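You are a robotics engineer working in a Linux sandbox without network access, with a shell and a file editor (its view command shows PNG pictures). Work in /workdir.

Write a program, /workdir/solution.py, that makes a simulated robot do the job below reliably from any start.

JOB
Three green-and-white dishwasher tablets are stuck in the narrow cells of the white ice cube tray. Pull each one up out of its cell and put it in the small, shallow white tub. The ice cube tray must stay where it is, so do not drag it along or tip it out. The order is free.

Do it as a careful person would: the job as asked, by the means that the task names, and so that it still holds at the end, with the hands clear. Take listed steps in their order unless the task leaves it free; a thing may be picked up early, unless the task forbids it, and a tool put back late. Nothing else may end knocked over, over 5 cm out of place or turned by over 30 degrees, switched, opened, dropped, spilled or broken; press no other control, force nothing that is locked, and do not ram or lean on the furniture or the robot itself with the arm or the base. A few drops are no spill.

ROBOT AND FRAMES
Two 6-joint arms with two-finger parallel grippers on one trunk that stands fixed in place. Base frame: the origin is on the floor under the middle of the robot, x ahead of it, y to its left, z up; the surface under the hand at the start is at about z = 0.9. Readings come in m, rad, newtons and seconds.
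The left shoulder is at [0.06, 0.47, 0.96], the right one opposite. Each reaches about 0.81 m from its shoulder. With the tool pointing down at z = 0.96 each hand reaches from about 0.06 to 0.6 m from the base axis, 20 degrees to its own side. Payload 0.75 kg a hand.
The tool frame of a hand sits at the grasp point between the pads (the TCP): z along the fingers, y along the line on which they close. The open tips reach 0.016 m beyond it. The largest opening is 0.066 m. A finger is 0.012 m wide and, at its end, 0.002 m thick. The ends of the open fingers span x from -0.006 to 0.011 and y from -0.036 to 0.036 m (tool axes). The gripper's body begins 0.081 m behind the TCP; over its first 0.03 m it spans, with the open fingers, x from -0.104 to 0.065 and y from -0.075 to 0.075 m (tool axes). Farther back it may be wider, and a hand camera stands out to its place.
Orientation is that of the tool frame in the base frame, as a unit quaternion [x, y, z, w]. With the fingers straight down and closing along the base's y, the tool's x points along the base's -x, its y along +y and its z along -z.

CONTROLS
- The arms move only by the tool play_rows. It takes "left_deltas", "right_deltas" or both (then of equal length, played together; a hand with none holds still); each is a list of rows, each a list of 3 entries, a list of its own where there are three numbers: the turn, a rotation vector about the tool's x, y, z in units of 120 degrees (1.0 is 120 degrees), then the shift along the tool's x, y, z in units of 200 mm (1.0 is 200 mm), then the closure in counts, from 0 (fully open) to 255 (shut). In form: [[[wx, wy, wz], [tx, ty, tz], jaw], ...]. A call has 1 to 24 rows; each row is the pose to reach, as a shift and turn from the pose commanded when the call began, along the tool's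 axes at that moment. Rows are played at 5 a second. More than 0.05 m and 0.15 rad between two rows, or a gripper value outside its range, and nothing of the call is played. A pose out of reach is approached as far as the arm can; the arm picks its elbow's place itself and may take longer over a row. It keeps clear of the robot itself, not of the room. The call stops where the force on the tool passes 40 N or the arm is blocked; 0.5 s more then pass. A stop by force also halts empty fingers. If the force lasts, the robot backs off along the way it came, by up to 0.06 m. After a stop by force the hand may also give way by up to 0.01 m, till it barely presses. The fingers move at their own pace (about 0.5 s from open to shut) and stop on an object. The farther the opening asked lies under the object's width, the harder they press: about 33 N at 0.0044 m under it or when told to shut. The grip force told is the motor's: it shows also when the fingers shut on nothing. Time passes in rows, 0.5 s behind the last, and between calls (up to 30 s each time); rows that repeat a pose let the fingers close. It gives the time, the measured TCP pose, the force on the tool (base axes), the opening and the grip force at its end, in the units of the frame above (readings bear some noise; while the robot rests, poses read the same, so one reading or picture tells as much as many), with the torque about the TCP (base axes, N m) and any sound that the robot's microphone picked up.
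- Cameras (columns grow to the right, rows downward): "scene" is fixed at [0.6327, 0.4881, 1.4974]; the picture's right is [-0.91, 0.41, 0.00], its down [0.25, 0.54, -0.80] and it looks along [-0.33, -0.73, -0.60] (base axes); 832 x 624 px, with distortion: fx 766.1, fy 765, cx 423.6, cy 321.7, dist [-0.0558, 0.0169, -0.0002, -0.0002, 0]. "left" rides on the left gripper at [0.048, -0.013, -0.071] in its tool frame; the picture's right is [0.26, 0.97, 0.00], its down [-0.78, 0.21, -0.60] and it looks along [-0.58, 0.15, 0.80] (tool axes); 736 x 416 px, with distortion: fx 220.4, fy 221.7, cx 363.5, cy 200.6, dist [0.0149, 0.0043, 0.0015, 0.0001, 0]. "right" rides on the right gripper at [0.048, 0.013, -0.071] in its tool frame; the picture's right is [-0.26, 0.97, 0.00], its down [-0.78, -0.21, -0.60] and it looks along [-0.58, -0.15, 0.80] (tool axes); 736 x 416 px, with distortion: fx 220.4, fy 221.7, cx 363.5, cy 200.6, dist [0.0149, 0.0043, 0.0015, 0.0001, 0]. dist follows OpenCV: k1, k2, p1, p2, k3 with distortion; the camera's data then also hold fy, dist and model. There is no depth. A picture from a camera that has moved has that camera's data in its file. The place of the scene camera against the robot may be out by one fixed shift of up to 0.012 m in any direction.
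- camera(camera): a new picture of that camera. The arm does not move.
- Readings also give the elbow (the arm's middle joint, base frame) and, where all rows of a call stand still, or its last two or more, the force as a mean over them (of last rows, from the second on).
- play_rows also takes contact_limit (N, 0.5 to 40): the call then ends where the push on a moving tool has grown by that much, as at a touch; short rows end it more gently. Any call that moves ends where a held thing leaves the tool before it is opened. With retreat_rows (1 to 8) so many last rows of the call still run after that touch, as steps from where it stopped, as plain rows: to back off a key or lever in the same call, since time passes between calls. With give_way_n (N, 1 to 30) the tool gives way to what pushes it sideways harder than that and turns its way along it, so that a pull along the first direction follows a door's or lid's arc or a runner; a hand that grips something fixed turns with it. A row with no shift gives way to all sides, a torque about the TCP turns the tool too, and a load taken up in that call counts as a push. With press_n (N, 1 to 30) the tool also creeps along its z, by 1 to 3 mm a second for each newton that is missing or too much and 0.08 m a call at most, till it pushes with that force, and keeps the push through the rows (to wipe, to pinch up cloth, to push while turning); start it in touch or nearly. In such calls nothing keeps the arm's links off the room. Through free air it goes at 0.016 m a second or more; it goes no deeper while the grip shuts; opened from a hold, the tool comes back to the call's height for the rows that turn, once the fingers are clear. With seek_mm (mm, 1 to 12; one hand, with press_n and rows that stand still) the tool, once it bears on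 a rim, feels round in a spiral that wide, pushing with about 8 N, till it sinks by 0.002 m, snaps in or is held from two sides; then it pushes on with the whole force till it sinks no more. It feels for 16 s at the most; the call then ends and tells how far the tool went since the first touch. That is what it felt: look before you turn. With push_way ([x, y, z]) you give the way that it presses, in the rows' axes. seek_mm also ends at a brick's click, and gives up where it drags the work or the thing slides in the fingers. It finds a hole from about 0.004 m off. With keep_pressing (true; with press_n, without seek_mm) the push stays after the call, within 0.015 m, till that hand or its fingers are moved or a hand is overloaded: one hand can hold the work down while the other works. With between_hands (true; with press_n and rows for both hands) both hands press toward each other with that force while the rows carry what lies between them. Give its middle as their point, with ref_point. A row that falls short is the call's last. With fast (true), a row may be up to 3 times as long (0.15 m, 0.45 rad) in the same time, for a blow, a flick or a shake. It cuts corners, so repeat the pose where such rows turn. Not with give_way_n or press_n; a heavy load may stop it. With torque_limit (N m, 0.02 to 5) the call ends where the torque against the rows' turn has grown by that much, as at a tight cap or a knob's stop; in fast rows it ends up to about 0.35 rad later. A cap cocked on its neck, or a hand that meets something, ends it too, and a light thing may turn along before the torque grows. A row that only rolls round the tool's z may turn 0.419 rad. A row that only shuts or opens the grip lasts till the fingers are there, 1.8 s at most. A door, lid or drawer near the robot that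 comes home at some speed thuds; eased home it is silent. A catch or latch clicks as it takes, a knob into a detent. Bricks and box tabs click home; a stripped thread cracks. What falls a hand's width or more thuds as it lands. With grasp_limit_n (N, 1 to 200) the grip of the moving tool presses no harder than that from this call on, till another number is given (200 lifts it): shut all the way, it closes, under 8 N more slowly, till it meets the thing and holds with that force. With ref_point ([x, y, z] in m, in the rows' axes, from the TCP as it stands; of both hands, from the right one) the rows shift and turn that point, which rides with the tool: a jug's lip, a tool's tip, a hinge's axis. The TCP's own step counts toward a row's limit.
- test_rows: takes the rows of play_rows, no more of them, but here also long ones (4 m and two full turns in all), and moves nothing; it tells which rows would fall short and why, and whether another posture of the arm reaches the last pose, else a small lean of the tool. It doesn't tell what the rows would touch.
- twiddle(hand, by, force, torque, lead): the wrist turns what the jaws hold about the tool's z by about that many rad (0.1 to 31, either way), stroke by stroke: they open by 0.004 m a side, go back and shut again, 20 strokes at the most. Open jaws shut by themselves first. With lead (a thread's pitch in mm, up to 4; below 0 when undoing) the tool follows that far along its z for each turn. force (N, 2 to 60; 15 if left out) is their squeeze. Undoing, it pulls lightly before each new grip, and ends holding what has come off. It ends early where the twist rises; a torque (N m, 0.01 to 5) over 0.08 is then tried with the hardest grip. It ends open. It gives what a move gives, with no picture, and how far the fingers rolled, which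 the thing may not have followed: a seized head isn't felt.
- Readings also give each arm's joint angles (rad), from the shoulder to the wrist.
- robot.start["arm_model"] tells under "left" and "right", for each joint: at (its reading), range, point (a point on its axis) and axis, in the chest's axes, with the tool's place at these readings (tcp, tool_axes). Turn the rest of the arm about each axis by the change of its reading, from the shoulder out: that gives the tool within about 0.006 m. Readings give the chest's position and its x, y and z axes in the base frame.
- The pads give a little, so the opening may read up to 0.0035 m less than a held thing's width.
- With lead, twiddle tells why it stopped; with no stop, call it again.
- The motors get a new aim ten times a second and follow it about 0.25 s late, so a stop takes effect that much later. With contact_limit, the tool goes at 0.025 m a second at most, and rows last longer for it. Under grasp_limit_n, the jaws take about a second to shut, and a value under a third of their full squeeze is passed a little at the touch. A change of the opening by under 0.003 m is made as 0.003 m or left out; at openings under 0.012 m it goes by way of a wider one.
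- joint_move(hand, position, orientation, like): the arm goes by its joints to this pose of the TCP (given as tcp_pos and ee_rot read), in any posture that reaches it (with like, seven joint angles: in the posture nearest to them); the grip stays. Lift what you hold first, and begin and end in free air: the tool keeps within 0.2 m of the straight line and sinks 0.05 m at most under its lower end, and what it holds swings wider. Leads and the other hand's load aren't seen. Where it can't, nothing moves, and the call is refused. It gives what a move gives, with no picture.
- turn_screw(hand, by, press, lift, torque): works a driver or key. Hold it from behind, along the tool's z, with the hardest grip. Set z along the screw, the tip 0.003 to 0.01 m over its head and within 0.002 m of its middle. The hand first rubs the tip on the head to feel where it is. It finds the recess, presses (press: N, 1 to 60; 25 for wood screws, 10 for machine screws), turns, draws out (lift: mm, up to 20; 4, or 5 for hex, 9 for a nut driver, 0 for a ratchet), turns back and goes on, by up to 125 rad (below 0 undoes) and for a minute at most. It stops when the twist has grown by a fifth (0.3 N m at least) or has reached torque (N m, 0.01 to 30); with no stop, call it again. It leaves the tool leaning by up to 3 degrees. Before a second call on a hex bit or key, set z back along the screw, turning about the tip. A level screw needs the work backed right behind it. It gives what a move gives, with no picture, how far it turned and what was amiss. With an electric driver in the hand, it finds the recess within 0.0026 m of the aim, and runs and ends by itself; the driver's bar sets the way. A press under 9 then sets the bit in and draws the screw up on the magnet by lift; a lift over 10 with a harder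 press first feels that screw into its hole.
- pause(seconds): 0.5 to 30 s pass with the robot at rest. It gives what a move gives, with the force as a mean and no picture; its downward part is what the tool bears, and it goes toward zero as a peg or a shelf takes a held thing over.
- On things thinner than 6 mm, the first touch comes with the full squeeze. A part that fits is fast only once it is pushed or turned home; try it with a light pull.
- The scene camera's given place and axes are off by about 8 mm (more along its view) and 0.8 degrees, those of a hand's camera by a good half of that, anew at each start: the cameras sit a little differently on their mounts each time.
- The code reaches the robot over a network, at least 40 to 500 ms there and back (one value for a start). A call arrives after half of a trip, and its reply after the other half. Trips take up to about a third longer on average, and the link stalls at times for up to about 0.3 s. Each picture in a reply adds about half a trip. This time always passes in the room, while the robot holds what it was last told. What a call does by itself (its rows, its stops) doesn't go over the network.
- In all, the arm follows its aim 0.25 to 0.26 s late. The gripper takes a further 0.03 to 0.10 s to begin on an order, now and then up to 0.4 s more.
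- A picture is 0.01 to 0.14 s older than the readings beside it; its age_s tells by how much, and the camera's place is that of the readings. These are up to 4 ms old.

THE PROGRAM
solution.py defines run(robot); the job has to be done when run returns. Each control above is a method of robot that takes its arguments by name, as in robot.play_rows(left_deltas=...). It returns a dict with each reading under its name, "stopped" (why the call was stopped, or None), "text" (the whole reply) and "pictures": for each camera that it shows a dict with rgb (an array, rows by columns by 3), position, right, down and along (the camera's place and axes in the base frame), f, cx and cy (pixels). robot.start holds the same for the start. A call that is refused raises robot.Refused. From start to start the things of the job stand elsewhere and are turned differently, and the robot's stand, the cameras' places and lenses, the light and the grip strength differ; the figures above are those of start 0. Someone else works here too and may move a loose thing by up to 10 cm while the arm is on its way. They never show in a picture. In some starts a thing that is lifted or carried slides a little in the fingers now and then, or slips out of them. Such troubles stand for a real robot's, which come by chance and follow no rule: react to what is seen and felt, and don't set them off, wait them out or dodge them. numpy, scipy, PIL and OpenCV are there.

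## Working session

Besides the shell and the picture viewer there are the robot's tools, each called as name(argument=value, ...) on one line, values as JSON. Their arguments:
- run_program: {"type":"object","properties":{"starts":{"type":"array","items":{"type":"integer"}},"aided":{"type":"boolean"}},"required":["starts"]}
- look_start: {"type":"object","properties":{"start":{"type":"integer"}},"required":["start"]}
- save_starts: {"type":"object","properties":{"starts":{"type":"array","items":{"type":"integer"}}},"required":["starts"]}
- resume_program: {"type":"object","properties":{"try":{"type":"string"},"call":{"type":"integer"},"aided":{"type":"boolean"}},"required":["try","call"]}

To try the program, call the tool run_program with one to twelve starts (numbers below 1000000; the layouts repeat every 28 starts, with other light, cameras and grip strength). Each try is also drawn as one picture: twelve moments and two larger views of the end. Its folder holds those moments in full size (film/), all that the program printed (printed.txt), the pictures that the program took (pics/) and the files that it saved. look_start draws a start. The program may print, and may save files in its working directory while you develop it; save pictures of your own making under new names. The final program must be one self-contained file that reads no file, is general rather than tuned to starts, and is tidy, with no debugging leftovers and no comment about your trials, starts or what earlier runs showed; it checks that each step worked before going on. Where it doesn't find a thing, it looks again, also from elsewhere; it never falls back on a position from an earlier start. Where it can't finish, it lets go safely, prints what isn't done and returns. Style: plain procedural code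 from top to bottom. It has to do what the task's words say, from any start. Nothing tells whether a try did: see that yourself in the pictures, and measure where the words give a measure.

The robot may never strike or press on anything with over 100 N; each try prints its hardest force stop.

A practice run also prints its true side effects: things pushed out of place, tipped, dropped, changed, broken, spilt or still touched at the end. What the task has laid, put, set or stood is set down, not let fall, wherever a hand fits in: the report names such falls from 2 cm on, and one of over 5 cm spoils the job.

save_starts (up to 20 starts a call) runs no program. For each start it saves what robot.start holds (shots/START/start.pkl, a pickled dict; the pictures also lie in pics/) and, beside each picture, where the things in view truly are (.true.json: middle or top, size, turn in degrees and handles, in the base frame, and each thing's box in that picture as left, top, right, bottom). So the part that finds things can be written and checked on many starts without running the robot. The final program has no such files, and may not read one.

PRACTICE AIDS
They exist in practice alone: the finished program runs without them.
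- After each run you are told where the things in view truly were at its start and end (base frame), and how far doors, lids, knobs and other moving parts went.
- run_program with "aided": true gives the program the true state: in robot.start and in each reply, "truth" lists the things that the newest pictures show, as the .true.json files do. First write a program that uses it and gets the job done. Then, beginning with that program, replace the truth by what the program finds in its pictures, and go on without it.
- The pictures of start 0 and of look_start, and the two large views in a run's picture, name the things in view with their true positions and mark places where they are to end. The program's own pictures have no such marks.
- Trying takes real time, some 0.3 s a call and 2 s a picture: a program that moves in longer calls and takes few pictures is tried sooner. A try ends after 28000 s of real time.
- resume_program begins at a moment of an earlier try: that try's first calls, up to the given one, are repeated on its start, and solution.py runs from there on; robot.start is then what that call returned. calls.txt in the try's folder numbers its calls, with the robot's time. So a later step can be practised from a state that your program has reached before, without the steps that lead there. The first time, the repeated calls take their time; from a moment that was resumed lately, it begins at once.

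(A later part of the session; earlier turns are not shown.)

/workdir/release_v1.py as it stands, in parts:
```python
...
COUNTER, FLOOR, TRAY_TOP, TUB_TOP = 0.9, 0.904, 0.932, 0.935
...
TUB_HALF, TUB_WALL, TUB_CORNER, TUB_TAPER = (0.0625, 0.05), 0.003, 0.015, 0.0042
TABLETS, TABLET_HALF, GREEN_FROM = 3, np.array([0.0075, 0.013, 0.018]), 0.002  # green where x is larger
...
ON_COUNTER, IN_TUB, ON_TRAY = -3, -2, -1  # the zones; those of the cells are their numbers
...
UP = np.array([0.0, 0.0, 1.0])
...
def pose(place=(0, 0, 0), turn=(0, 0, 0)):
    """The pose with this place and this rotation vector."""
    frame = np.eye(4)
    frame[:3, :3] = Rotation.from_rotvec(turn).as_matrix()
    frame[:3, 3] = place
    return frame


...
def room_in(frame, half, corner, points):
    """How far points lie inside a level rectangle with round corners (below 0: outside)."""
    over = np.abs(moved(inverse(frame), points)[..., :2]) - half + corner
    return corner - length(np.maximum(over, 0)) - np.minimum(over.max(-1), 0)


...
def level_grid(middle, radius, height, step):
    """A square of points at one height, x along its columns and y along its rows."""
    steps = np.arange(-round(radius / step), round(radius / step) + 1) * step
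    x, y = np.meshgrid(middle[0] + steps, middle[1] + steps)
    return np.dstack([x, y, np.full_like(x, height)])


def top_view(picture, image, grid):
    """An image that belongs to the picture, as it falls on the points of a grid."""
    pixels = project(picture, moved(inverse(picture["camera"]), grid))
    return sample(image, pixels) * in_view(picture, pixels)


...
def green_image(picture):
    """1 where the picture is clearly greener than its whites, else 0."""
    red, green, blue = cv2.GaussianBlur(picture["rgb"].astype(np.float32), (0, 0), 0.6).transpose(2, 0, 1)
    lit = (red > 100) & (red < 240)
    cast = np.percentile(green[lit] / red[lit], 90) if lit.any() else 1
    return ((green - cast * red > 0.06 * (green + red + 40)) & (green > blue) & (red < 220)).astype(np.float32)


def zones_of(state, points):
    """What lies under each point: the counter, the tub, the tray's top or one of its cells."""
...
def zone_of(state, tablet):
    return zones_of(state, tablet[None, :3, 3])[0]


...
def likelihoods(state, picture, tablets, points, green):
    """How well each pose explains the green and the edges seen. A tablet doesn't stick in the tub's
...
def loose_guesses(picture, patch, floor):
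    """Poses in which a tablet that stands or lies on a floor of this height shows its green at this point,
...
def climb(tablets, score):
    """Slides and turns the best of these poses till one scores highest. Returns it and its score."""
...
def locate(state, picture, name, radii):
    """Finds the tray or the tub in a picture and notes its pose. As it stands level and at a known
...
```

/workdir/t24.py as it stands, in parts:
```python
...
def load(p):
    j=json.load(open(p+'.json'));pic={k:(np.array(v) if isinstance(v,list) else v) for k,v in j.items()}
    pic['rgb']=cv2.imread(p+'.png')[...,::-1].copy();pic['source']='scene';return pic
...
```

View /workdir/pics/m.png

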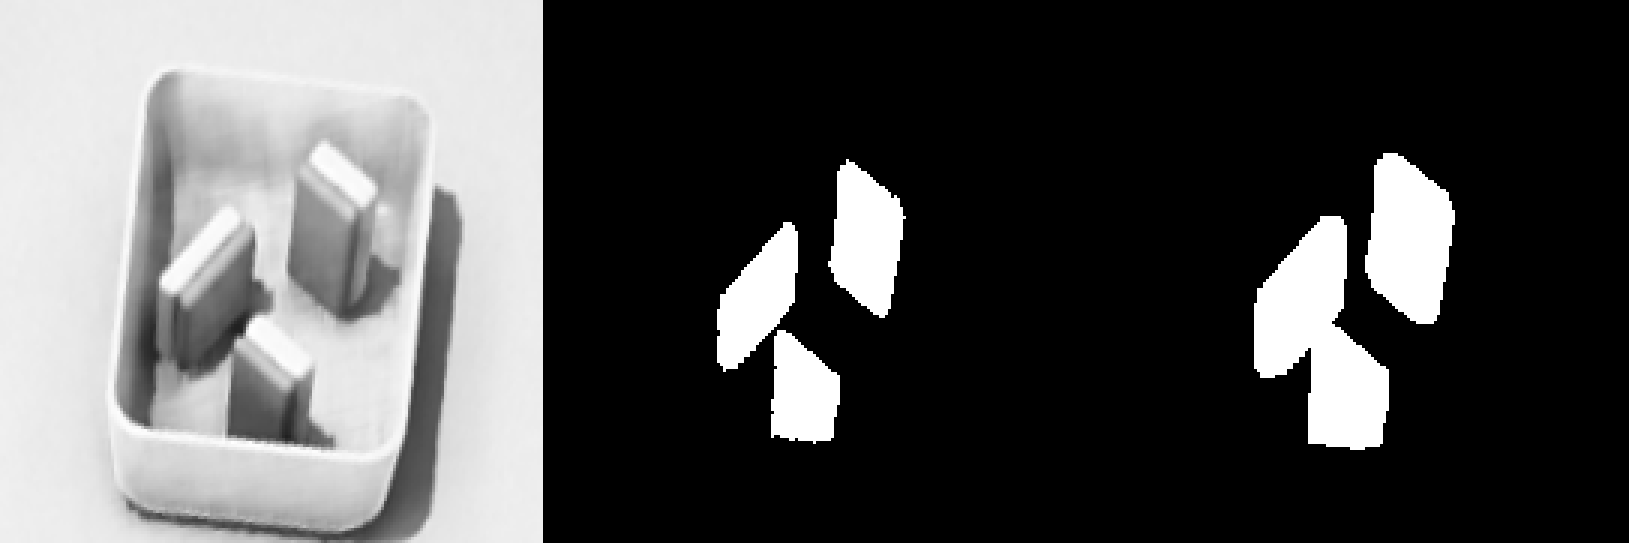

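```bash
cd /workdir && cat intub.py; echo ------; cat src/z_debug.py; echo ------; cat ed.py; ls runs/*/log.pkl | wc -l; ls -d runs/0{18,19,20,21,22,23}* | tr '\n' ' '; grep -n "def find_tablets" -A28 src/g_tablets.py
```

```text
from dev import *
import sys
for d in sys.argv[1:]:
    L=loadlog('runs/'+d);o=d+':'
    for i,l in enumerate(L[:-1]):
        st=L[i+1]['state']
        if l['tag'] not in('deliver','survey') or not st['in_tub']: continue
        tub=tr(l,'tablet tub');tabs=tr(l,'dishwasher tablet')
        if not tub or not tabs: continue
        c=np.array(tub[0]['centre']);rel=[np.array(t['centre'])-c for t in tabs]
        es=[min(length((st['tub'][:3,:3]@t[:3,3]-r)[:2]) for r in rel) for t in st['in_tub']]
        dy=(np.degrees(np.arctan2(st['tub'][1,0],st['tub'][0,0]))-tub[0]['yaw']+90)%180-90
        o+=' %d%s(%.0f):'%(i,l['cam'][0],dy)+','.join('%.0f'%(1000*e) for e in es)
    print(o)
------


# ---- development wrapper
import pickle, traceback, sys, time
np.set_printoptions(suppress=True, precision=1, linewidth=200)
LOG = []; TXT = []; CALLS = []
def note(*a):
    s = ' '.join(('%.3g' % x) if isinstance(x, (float, np.floating)) else str(x) for x in a)
    TXT.append('[%d] %s' % (len(LOG) - 1, s))
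class Spy:
    def __init__(s, r): s.r = r; s.start = r.start; s.Refused = r.Refused; s.n = 0
    def play_rows(s, **k):
        o = s.r.play_rows(**k); s.n += 1
        CALLS.append((s.n, len(LOG), k, {a: b for a, b in o.items() if a not in ('pictures', 'text')}))
        if o['stopped']: note('STOPPED call', s.n, o['stopped'])
        for l in o['text'].split('\n'):
            if any(w in l.lower() for w in ('sound', 'heard', 'thud', 'short', 'slid')): note('TEXT', l[:200])
        return o
    def camera(s, **k):
        o = s.r.camera(**k); s.n += 1; s.truth = o.get('truth'); return o
_run, _look = run, look
def look(state, source):
    p = _look(state, source)
    LOG.append(dict(tag=sys._getframe(1).f_code.co_name, cam=source, call=state['robot'].n, truth=state['robot'].truth,
        pic={k: v for k, v in p.items() if k != 'brightness'}, now={k: v for k, v in state['now'].items() if k not in ('pictures',)},
        state={k: pickle.loads(pickle.dumps(v)) for k, v in state.items() if k not in ('robot', 'now')}))
    return p
_pull = pull_out
def pull_out(state, *a):
    state['held'] = None; state['hand'] = a[0]; state['held'] = _pull(state, *a); return state['held']
def run(robot):
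    t0 = time.process_time()
    try: _run(Spy(robot))
    except Exception: print(traceback.format_exc()[-700:]); TXT.append(traceback.format_exc())
    print('pics', len(LOG), 'attempts', sum('attempt' in t for t in TXT), 'stops', sum('STOPPED' in t for t in TXT), 'cpu %.0f' % (time.process_time() - t0))
    open('notes.txt', 'w').write('\n'.join(TXT) + '\n')
    for l in LOG: l['pic']['rgb'] = cv2.imencode('.png', l['pic']['rgb'])[1]
    pickle.dump(LOG, open('log.pkl', 'wb')); pickle.dump(CALLS, open('calls.pkl', 'wb'))
------
def sub(f,a,b):
    s=open('src/'+f).read(); assert s.count(a)==1,(f,a,s.count(a)); open('src/'+f,'w').write(s.replace(a,b))
def fn(f,name,new):
    """replace the top-level function `name`"""
    import re
    s=open('src/'+f).read(); a=s.index('def %s('%name)
    m=re.search(r'\n\n\n(?=\S)',s[a:]); b=a+m.start()+1 if m else len(s)
    open('src/'+f,'w').write(s[:a]+new.strip('\n')+'\n'+s[b:])
108
runs/018_start310 runs/018_start311 runs/018_start312 runs/018_start313 runs/018_start314 runs/018_start315 runs/019_start310 runs/019_start311 runs/019_start312 runs/019_start313 runs/019_start315 runs/020_start400 runs/020_start401 runs/020_start402 runs/020_start403 runs/020_start404 runs/020_start405 runs/020_start406 runs/020_start407 runs/020_start408 runs/020_start409 runs/020_start410 runs/020_start411 runs/021_start405 runs/021_start407 runs/022_start294 runs/022_start296 runs/022_start406 runs/022_start408 runs/022_start412 runs/022_start413 runs/022_start414 runs/022_start415 runs/023_start416 runs/023_start417 runs/023_start418 runs/023_start419 runs/023_start420 runs/023_start421 116:def find_tablets(state, picture, middle, radius):
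117-    """The poses of the tablets that a picture shows around this middle."""
118-    grid = level_grid(middle, radius, TRAY_TOP, 0.001)
119-    green = top_view(picture, green_image(picture), grid) > 0.5
120-    _, patches, boxes, _ = cv2.connectedComponentsWithStats(cv2.dilate(np.uint8(green), np.ones((5, 5))))
121-    tablets = []
122-    for number, (left, top, width, height, _) in enumerate(boxes[1:], 1):
123-        window = np.s_[max(top - 6, 0):top + height + 6, max(left - 6, 0):left + width + 6]
124-        points, patch = grid[window].reshape(-1, 3), (green & (patches == number))[window].ravel()
125-        if patch.sum() < 25 or max(width, height) > 90:
126-            continue
127-        zone = zones_of(state, points[patch].mean(0)[None])[0]
128-        fit = fit_in_cell(state, picture, points, patch) if zone >= ON_TRAY else (None, 0)
129-        if fit[1] < 0.55:
130-            floors = {ON_COUNTER: [COUNTER], IN_TUB: [FLOOR]}.get(zone, [FLOOR, TRAY_TOP])
131-            guesses = [loose_guesses(picture, points[patch].mean(0), floor) for floor in floors]
132-            loose = [climb(guess, lambda poses: likelihoods(state, picture, poses, points, patch)) for guess in guesses]
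133-            fit = max([(fit[0], 1.5 * fit[1])] + loose, key=lambda entry: entry[1])
134-        if fit[1] > 0.3:
135-            tablets.append(fit[0])
136-            if "dbg" in state: state["dbg"].append((zone, fit[1]))
137-    return tablets
138-
139-
140-def follow_tablet(picture, tablet):
141-    """Finds a loose tablet, or none, near where it was. It may show no green, so its silhouette has to do."""
142-    spots = level_grid((0, 0), 0.018, 0, 0.002).reshape(-1, 3)
143-    guesses = [pose(spot) @ turned(tablet, tablet[:3, 3], turn * UP) for turn in (-0.15, 0, 0.15) for spot in spots]
144-    tablet, score = climb(np.array(guesses), lambda poses: silhouettes(picture, poses))
```

```bash
cd /workdir && cat dev.py | head -40; cat > t25.py <<'E'
"""leftover green after the first fit, per patch in the tub, with the true number of tablets in the tub"""
import sys,glob,pickle,cv2,numpy as np
from multiprocessing import Pool
import release_v1 as S
from release_v1 import *
def shown_green(state,picture,tablets,points,grow=0.0):
    eye = picture["camera"][:3, 3]
    eyes = ((eye - tablets[:, None, :3, 3]) @ tablets[:, :3, :3]).astype(np.float32)
    rays = ((points - eye) @ tablets[:, :3, :3]).astype(np.float32) + 1e-9
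    half = np.float32(TABLET_HALF +grow)
    enter, leave = ((-half * np.sign(rays) - eyes) / rays).max(-1), ((half * np.sign(rays) - eyes) / rays).min(-1)
    return enter<leave
def one(d):
    try: L=pickle.load(open(d+'/log.pkl','rb'))
    except Exception as e: return []
    out=[]
    for i,l in enumerate(L):
        if l['tag'] not in ('survey','deliver','look_from') or not l['truth']: continue
        st=l['state']
        if 'tub' not in st or 'tray' not in st or 'put' not in st or 'scene_error' not in st: continue
        tabs=[t for t in l['truth'] if 'dishwasher tablet' in t['name'] and 'tub' not in t['name']]
        tub=[t for t in l['truth'] if 'tub' in t['name']]
        if not tub: continue
        T=pose(tub[0]['centre'],np.radians(tub[0]['yaw'])*UP)
        n=sum(room_in(T,TUB_HALF,0,np.array(t['centre']))>0 and t['centre'][2]<0.945 for t in tabs)
        if n==0: continue
        pic=dict(l['pic']);pic['rgb']=cv2.imdecode(pic['rgb'],1);pic.pop('tints',None);pic['source']=l['cam']
        try:
            if l['tag']!='deliver': locate(st,pic,'tray',(0.05,))
            if not locate(st,pic,'tub',(0,0.04)): continue
        except KeyError as e: continue
        grid = level_grid(st['tub'][:3,3], 0.085, TRAY_TOP, 0.001)
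        green = top_view(pic, green_image(pic), grid) > 0.5
        _, patches, boxes, _ = cv2.connectedComponentsWithStats(cv2.dilate(np.uint8(green), np.ones((5, 5))))
        res=[]
        for number, (left, top, width, height, _) in enumerate(boxes[1:], 1):
            window = np.s_[max(top - 6, 0):top + height + 6, max(left - 6, 0):left + width + 6]
            m=(green & (patches == number))[window]
            points, patch = grid[window].reshape(-1, 3), m.ravel()
            if patch.sum()<25 or zones_of(st, points[patch].mean(0)[None])[0]!=IN_TUB: continue
            parts=sorted(cv2.connectedComponentsWithStats(np.uint8(m),connectivity=4)[2][1:,4].tolist())[::-1]
            fits=[]
            for k in range(3):
                g=loose_guesses(pic, points[patch].mean(0), FLOOR)
                f=climb(g, lambda poses: likelihoods(st, pic, poses, points, patch))
                fits.append((int(patch.sum()),round(float(f[1]),2),zone_of(st,f[0])==IN_TUB))
                patch=patch&~shown_green(st,pic,f[0][None],points,0.002)[0]
                if patch.sum()<40: break
            res.append(dict(size=max(width,height),parts=parts,fits=fits))
        out.append(dict(run=d,i=i,cam=l['cam'],tag=l['tag'],n=int(n),res=res))
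    return out
if __name__=='__main__':
    ds=sorted(glob.glob('runs/01[2-9]*')+glob.glob('runs/02[0-3]*'))
    with Pool(2) as p: R=sum(p.map(one,ds,1),[])
    pickle.dump(R,open('split.pkl','wb'));print(len(R))
E
python3 - <<'E'
import pickle
L=pickle.load(open('/workdir/runs/023_start419/log.pkl','rb'))
print([t for t in L[0]['truth']][:6]); print(set(l['tag'] for l in L))
E
time python3 t25.py
```

```text
import pickle, cv2, numpy as np, glob
import per
from per import *
def loadlog(d):
    if not d.startswith('runs'): d=glob.glob('runs/%03d_*'%int(d))[0]
    L=pickle.load(open(d+'/log.pkl','rb'))
    for l in L: l['pic']['rgb']=cv2.imdecode(l['pic']['rgb'],1); l['state']['now']=l['now']
    return L
def tr(l,name): return [t for t in (l['truth'] or []) if t['name']==name]
def draw(im,pic,pts,col,sc=1,off=(0,0),r=1):
    for u in project(pic,moved(inverse(pic['camera']),pts)).reshape(-1,2):
        cv2.circle(im,tuple(np.int32(((u-off)+.5)*sc*16-8)),r*16,col,-1,cv2.LINE_AA,4)
def sheet(ims,cols,out='pics/m.png'):
    H=max(i.shape[0] for i in ims);W=max(i.shape[1] for i in ims)
    ims=[np.pad(i,((0,H-i.shape[0]),(0,W-i.shape[1]),(0,0))) for i in ims]
    while len(ims)%cols: ims.append(ims[0]*0)
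    cv2.imwrite(out,np.vstack([np.hstack(ims[k:k+cols]) for k in range(0,len(ims),cols)]))
[{'name': 'dishwasher tablet', 'centre': [0.33, 0.083, 0.922], 'size': [0.036, 0.026, 0.015], 'yaw': -120.0, 'tilt': 90, 'foot_top_z': [0.904, 0.94]}, {'name': 'tablet tub', 'centre': [0.526, -0.047, 0.917], 'size': [0.125, 0.1, 0.035], 'yaw': -84.0, 'tilt': 0, 'foot_top_z': [0.9, 0.935]}, {'name': 'dishwasher tablet', 'centre': [0.326, 0.013, 0.922], 'size': [0.036, 0.026, 0.015], 'yaw': -120.0, 'tilt': 90, 'foot_top_z': [0.904, 0.94]}, {'name': 'dishwasher tablet', 'centre': [0.321, -0.058, 0.922], 'size': [0.036, 0.026, 0.015], 'yaw': -123.0, 'tilt': 90, 'foot_top_z': [0.904, 0.94]}, {'name': 'ice cube tray', 'centre': [0.343, 0.006, 0.916], 'size': [0.27, 0.105, 0.032], 'yaw': -93.0, 'tilt': 0, 'foot_top_z': [0.9, 0.932]}, {'name': 'egg cup', 'centre': [0.37, 0.25, 0.931], 'size': [0.05, 0.05, 0.062], 'yaw': -90.0, 'tilt': 0, 'foot_top_z': [0.9, 0.962]}]
{'sight_tub', 'look_from', 'deliver', 'survey', 'sight_tablet', 'lower_into_tub', 'pull_out'}
207
real	2m48.929s
user	5m27.247s
sys	0m1.562s
```

```bash
cd /workdir && python3 - <<'E'
import pickle,collections,numpy as np
R=pickle.load(open('split.pkl','rb'))
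def count(r,rule): return sum(rule(p) for p in r['res'])
old=lambda p:int(p['size']<=90 and p['fits'][0][1]>0.3)
def A(th): return lambda p:max(old(p),sum(a>th for a in p['parts']))
def B(area,sc): return lambda p:int(p['fits'][0][1]>0.3)+sum(f[0]>area and f[1]>sc and f[2] for f in p['fits'][1:])
for name,rule in [('old',old)]+[('A%d'%t,A(t)) for t in (100,150,250)]+[('B%d %.1f'%(a,s),B(a,s)) for a in (100,200,300) for s in (0.3,0.5,0.7)]:
    print(name,sorted(collections.Counter((r['cam']=='scene',count(r,rule)-r['n']) for r in R).items()))
print('old errors')
for r in R:
    if count(r,old)!=r['n'] or any(len(p['fits'])>1 and p['fits'][1][0]>100 for p in r['res']):
        print(r['run'][5:],r['i'],r['cam'],r['n'],[(int(p['size']),p['parts'][:3],[(f[0],f[1]) for f in p['fits']]) for p in r['res']])
E
```

```text
old [((True, -3), 1), ((True, -2), 3), ((True, -1), 26), ((True, 0), 177)]
A100 [((True, -1), 25), ((True, 0), 182)]
A150 [((True, -1), 25), ((True, 0), 182)]
A250 [((True, -1), 27), ((True, 0), 180)]
B100 0.3 [((True, -1), 10), ((True, 0), 197)]
B100 0.5 [((True, -1), 13), ((True, 0), 194)]
B100 0.7 [((True, -2), 1), ((True, -1), 20), ((True, 0), 186)]
B200 0.3 [((True, -1), 17), ((True, 0), 190)]
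B200 0.5 [((True, -1), 18), ((True, 0), 189)]
B200 0.7 [((True, -2), 1), ((True, -1), 22), ((True, 0), 184)]
B300 0.3 [((True, -2), 1), ((True, -1), 24), ((True, 0), 182)]
B300 0.5 [((True, -2), 1), ((True, -1), 24), ((True, 0), 182)]
B300 0.7 [((True, -2), 2), ((True, -1), 26), ((True, 0), 179)]
old errors
016_start25 39 scene 3 [(40, [242], [(242, 0.89)]), (72, [682], [(682, 0.82), (172, 0.85)])]
016_start8 27 scene 2 [(41, [673], [(673, 0.93)])]
016_start8 39 scene 3 [(61, [673, 289], [(962, 0.73), (293, 0.87)])]
017_start284 25 scene 2 [(75, [1499], [(1499, 0.69), (462, 0.69)])]
017_start284 37 scene 3 [(75, [1487], [(1487, 0.67), (403, 0.64)]), (55, [397], [(397, 0.99)])]
017_start285 40 scene 3 [(46, [267, 7], [(274, 0.74)]), (79, [608], [(608, 0.63), (60, 0.33)])]
017_start286 40 scene 3 [(80, [657, 456], [(1113, 0.64), (223, 0.61)]), (44, [572], [(572, 0.79)])]
017_start292 39 scene 3 [(41, [275], [(275, 0.91)]), (76, [291, 262], [(553, 0.42), (178, 0.46), (76, 0.45)])]
017_start297 38 scene 3 [(53, [334], [(334, 0.78)]), (72, [316, 307], [(623, 0.41), (185, 0.3), (92, 0.42)])]
018_start314 49 scene 3 [(94, [1387, 887], [(2274, 0.49), (1178, 0.82), (347, 0.53)])]
019_start311 58 scene 3 [(38, [489], [(489, 1.02)]), (41, [190], [(190, 0.96)])]
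019_start313 56 scene 3 [(59, [263], [(263, 0.88)]), (72, [1344], [(1344, 0.9), (221, 0.64)])]
020_start400 27 scene 2 [(64, [792], [(792, 0.77), (207, 0.75)])]
020_start400 39 scene 3 [(66, [797], [(797, 0.74), (220, 0.73)]), (31, [246], [(246, 0.78)])]
020_start402 42 scene 3 [(88, [1137, 290], [(1427, 0.52), (473, 0.57), (46, 0.51)])]
020_start403 37 scene 3 [(41, [230, 167], [(397, 0.46), (230, 0.76)]), (26, [186], [(186, 0.74)])]
020_start405 19 scene 2 [(76, [750], [(750, 0.67), (239, 0.86)])]
020_start405 32 scene 3 [(76, [750], [(750, 0.68), (242, 0.87)]), (39, [539], [(539, 1.01)])]
020_start407 43 scene 3 [(25, [167], [(167, 0.83)]), (68, [498], [(498, 0.62), (152, 0.59)])]
020_start408 38 scene 3 [(32, [332], [(332, 0.65)]), (93, [1511], [(1511, 0.66), (203, 0.42)])]
020_start409 39 scene 3 [(42, [293], [(293, 0.8)]), (61, [521], [(521, 0.54), (82, 0.32)])]
021_start405 60 scene 3 [(40, [236], [(236, 0.81)]), (52, [740], [(740, 0.73), (103, 0.44)])]
022_start296 38 scene 3 [(28, [211], [(211, 0.49)]), (31, [229], [(229, 0.58)])]
022_start406 26 scene 2 [(67, [541], [(541, 0.9)])]
022_start406 38 scene 3 [(67, [556], [(556, 0.91)]), (29, [200], [(200, 0.51)])]
022_start412 38 scene 3 [(39, [251], [(251, 0.82)]), (72, [217, 203], [(420, 0.4), (111, 0.58)])]
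022_start414 38 scene 3 [(88, [1785], [(1785, 0.68), (486, 0.74)]), (62, [701], [(701, 1.02)])]
022_start415 41 scene 3 [(87, [939], [(939, 0.84), (192, 0.72)]), (32, [359], [(359, 0.69)])]
023_start417 46 scene 3 [(59, [858], [(858, 0.83), (147, 0.63)]), (45, [211], [(211, 0.87)])]
023_start419 49 scene 3 [(45, [535], [(535, 1.12)]), (67, [1122], [(1122, 0.74), (409, 0.9)])]
```

```bash
cd /workdir && sed -i "s/        st=l\['state'\]$/        st=l['state'];st['now']=l['now']/; s/if l\['tag'\] not in ('survey','deliver','look_from') or not l\['truth'\]: continue/if l['tag'] not in ('deliver','look_from') or not l['truth']: continue/; s/split.pkl/split_hand.pkl/" t25.py && time python3 t25.py && python3 - <<'E'
import pickle,collections,numpy as np
R=pickle.load(open('split_hand.pkl','rb'))
def count(r,rule): return sum(rule(p) for p in r['res'])
old=lambda p:int(p['size']<=90 and p['fits'][0][1]>0.3)
def B(area,sc): return lambda p:int(p['fits'][0][1]>0.3)+sum(f[0]>area and f[1]>sc and f[2] for f in p['fits'][1:])
for name,rule in [('old',old)]+[('B%d %.1f'%(a,s),B(a,s)) for a in (40,100,150,200,300) for s in (0.3,0.5)]:
    print(name,sorted(collections.Counter((r['tag'],count(r,rule)-r['n']) for r in R).items()))
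for r in R+pickle.load(open('split.pkl','rb')):
    if count(r,B(40,0.0))>r['n']:
        print(r['run'][5:],r['i'],r['cam'],r['n'],[(int(p['size']),p['parts'][:3],[(f[0],f[1]) for f in p['fits']]) for p in r['res']])
E
```

```text
207
old [(('deliver', -2), 3), (('deliver', -1), 15), (('deliver', 0), 147), (('look_from', -1), 4), (('look_from', 0), 38)]
B40 0.3 [(('deliver', np.int64(-1)), 5), (('deliver', 0), 160), (('look_from', -1), 1), (('look_from', 0), 41)]
B40 0.5 [(('deliver', -2), 1), (('deliver', -1), 6), (('deliver', 0), 158), (('look_from', -1), 1), (('look_from', 0), 41)]
B100 0.3 [(('deliver', -1), 9), (('deliver', 0), 156), (('look_from', -1), 2), (('look_from', 0), 40)]
B100 0.5 [(('deliver', -2), 1), (('deliver', -1), 8), (('deliver', 0), 156), (('look_from', -1), 2), (('look_from', 0), 40)]
B150 0.3 [(('deliver', -1), 11), (('deliver', 0), 154), (('look_from', -1), 4), (('look_from', 0), 38)]
B150 0.5 [(('deliver', -2), 1), (('deliver', -1), 10), (('deliver', 0), 154), (('look_from', -1), 4), (('look_from', 0), 38)]
B200 0.3 [(('deliver', -1), 15), (('deliver', 0), 150), (('look_from', -1), 4), (('look_from', 0), 38)]
B200 0.5 [(('deliver', -2), 1), (('deliver', -1), 14), (('deliver', 0), 150), (('look_from', -1), 4), (('look_from', 0), 38)]
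B300 0.3 [(('deliver', -1), 18), (('deliver', 0), 147), (('look_from', -1), 4), (('look_from', 0), 38)]
B300 0.5 [(('deliver', -2), 1), (('deliver', -1), 17), (('deliver', 0), 147), (('look_from', -1), 4), (('look_from', 0), 38)]
017_start292 39 scene 3 [(41, [275], [(275, 0.91)]), (76, [291, 262], [(553, 0.42), (178, 0.46), (76, 0.45)])]
017_start297 38 scene 3 [(53, [334], [(334, 0.78)]), (72, [316, 307], [(623, 0.41), (185, 0.3), (92, 0.42)])]
real	2m19.804s
user	4m31.653s
sys	0m1.322s
```

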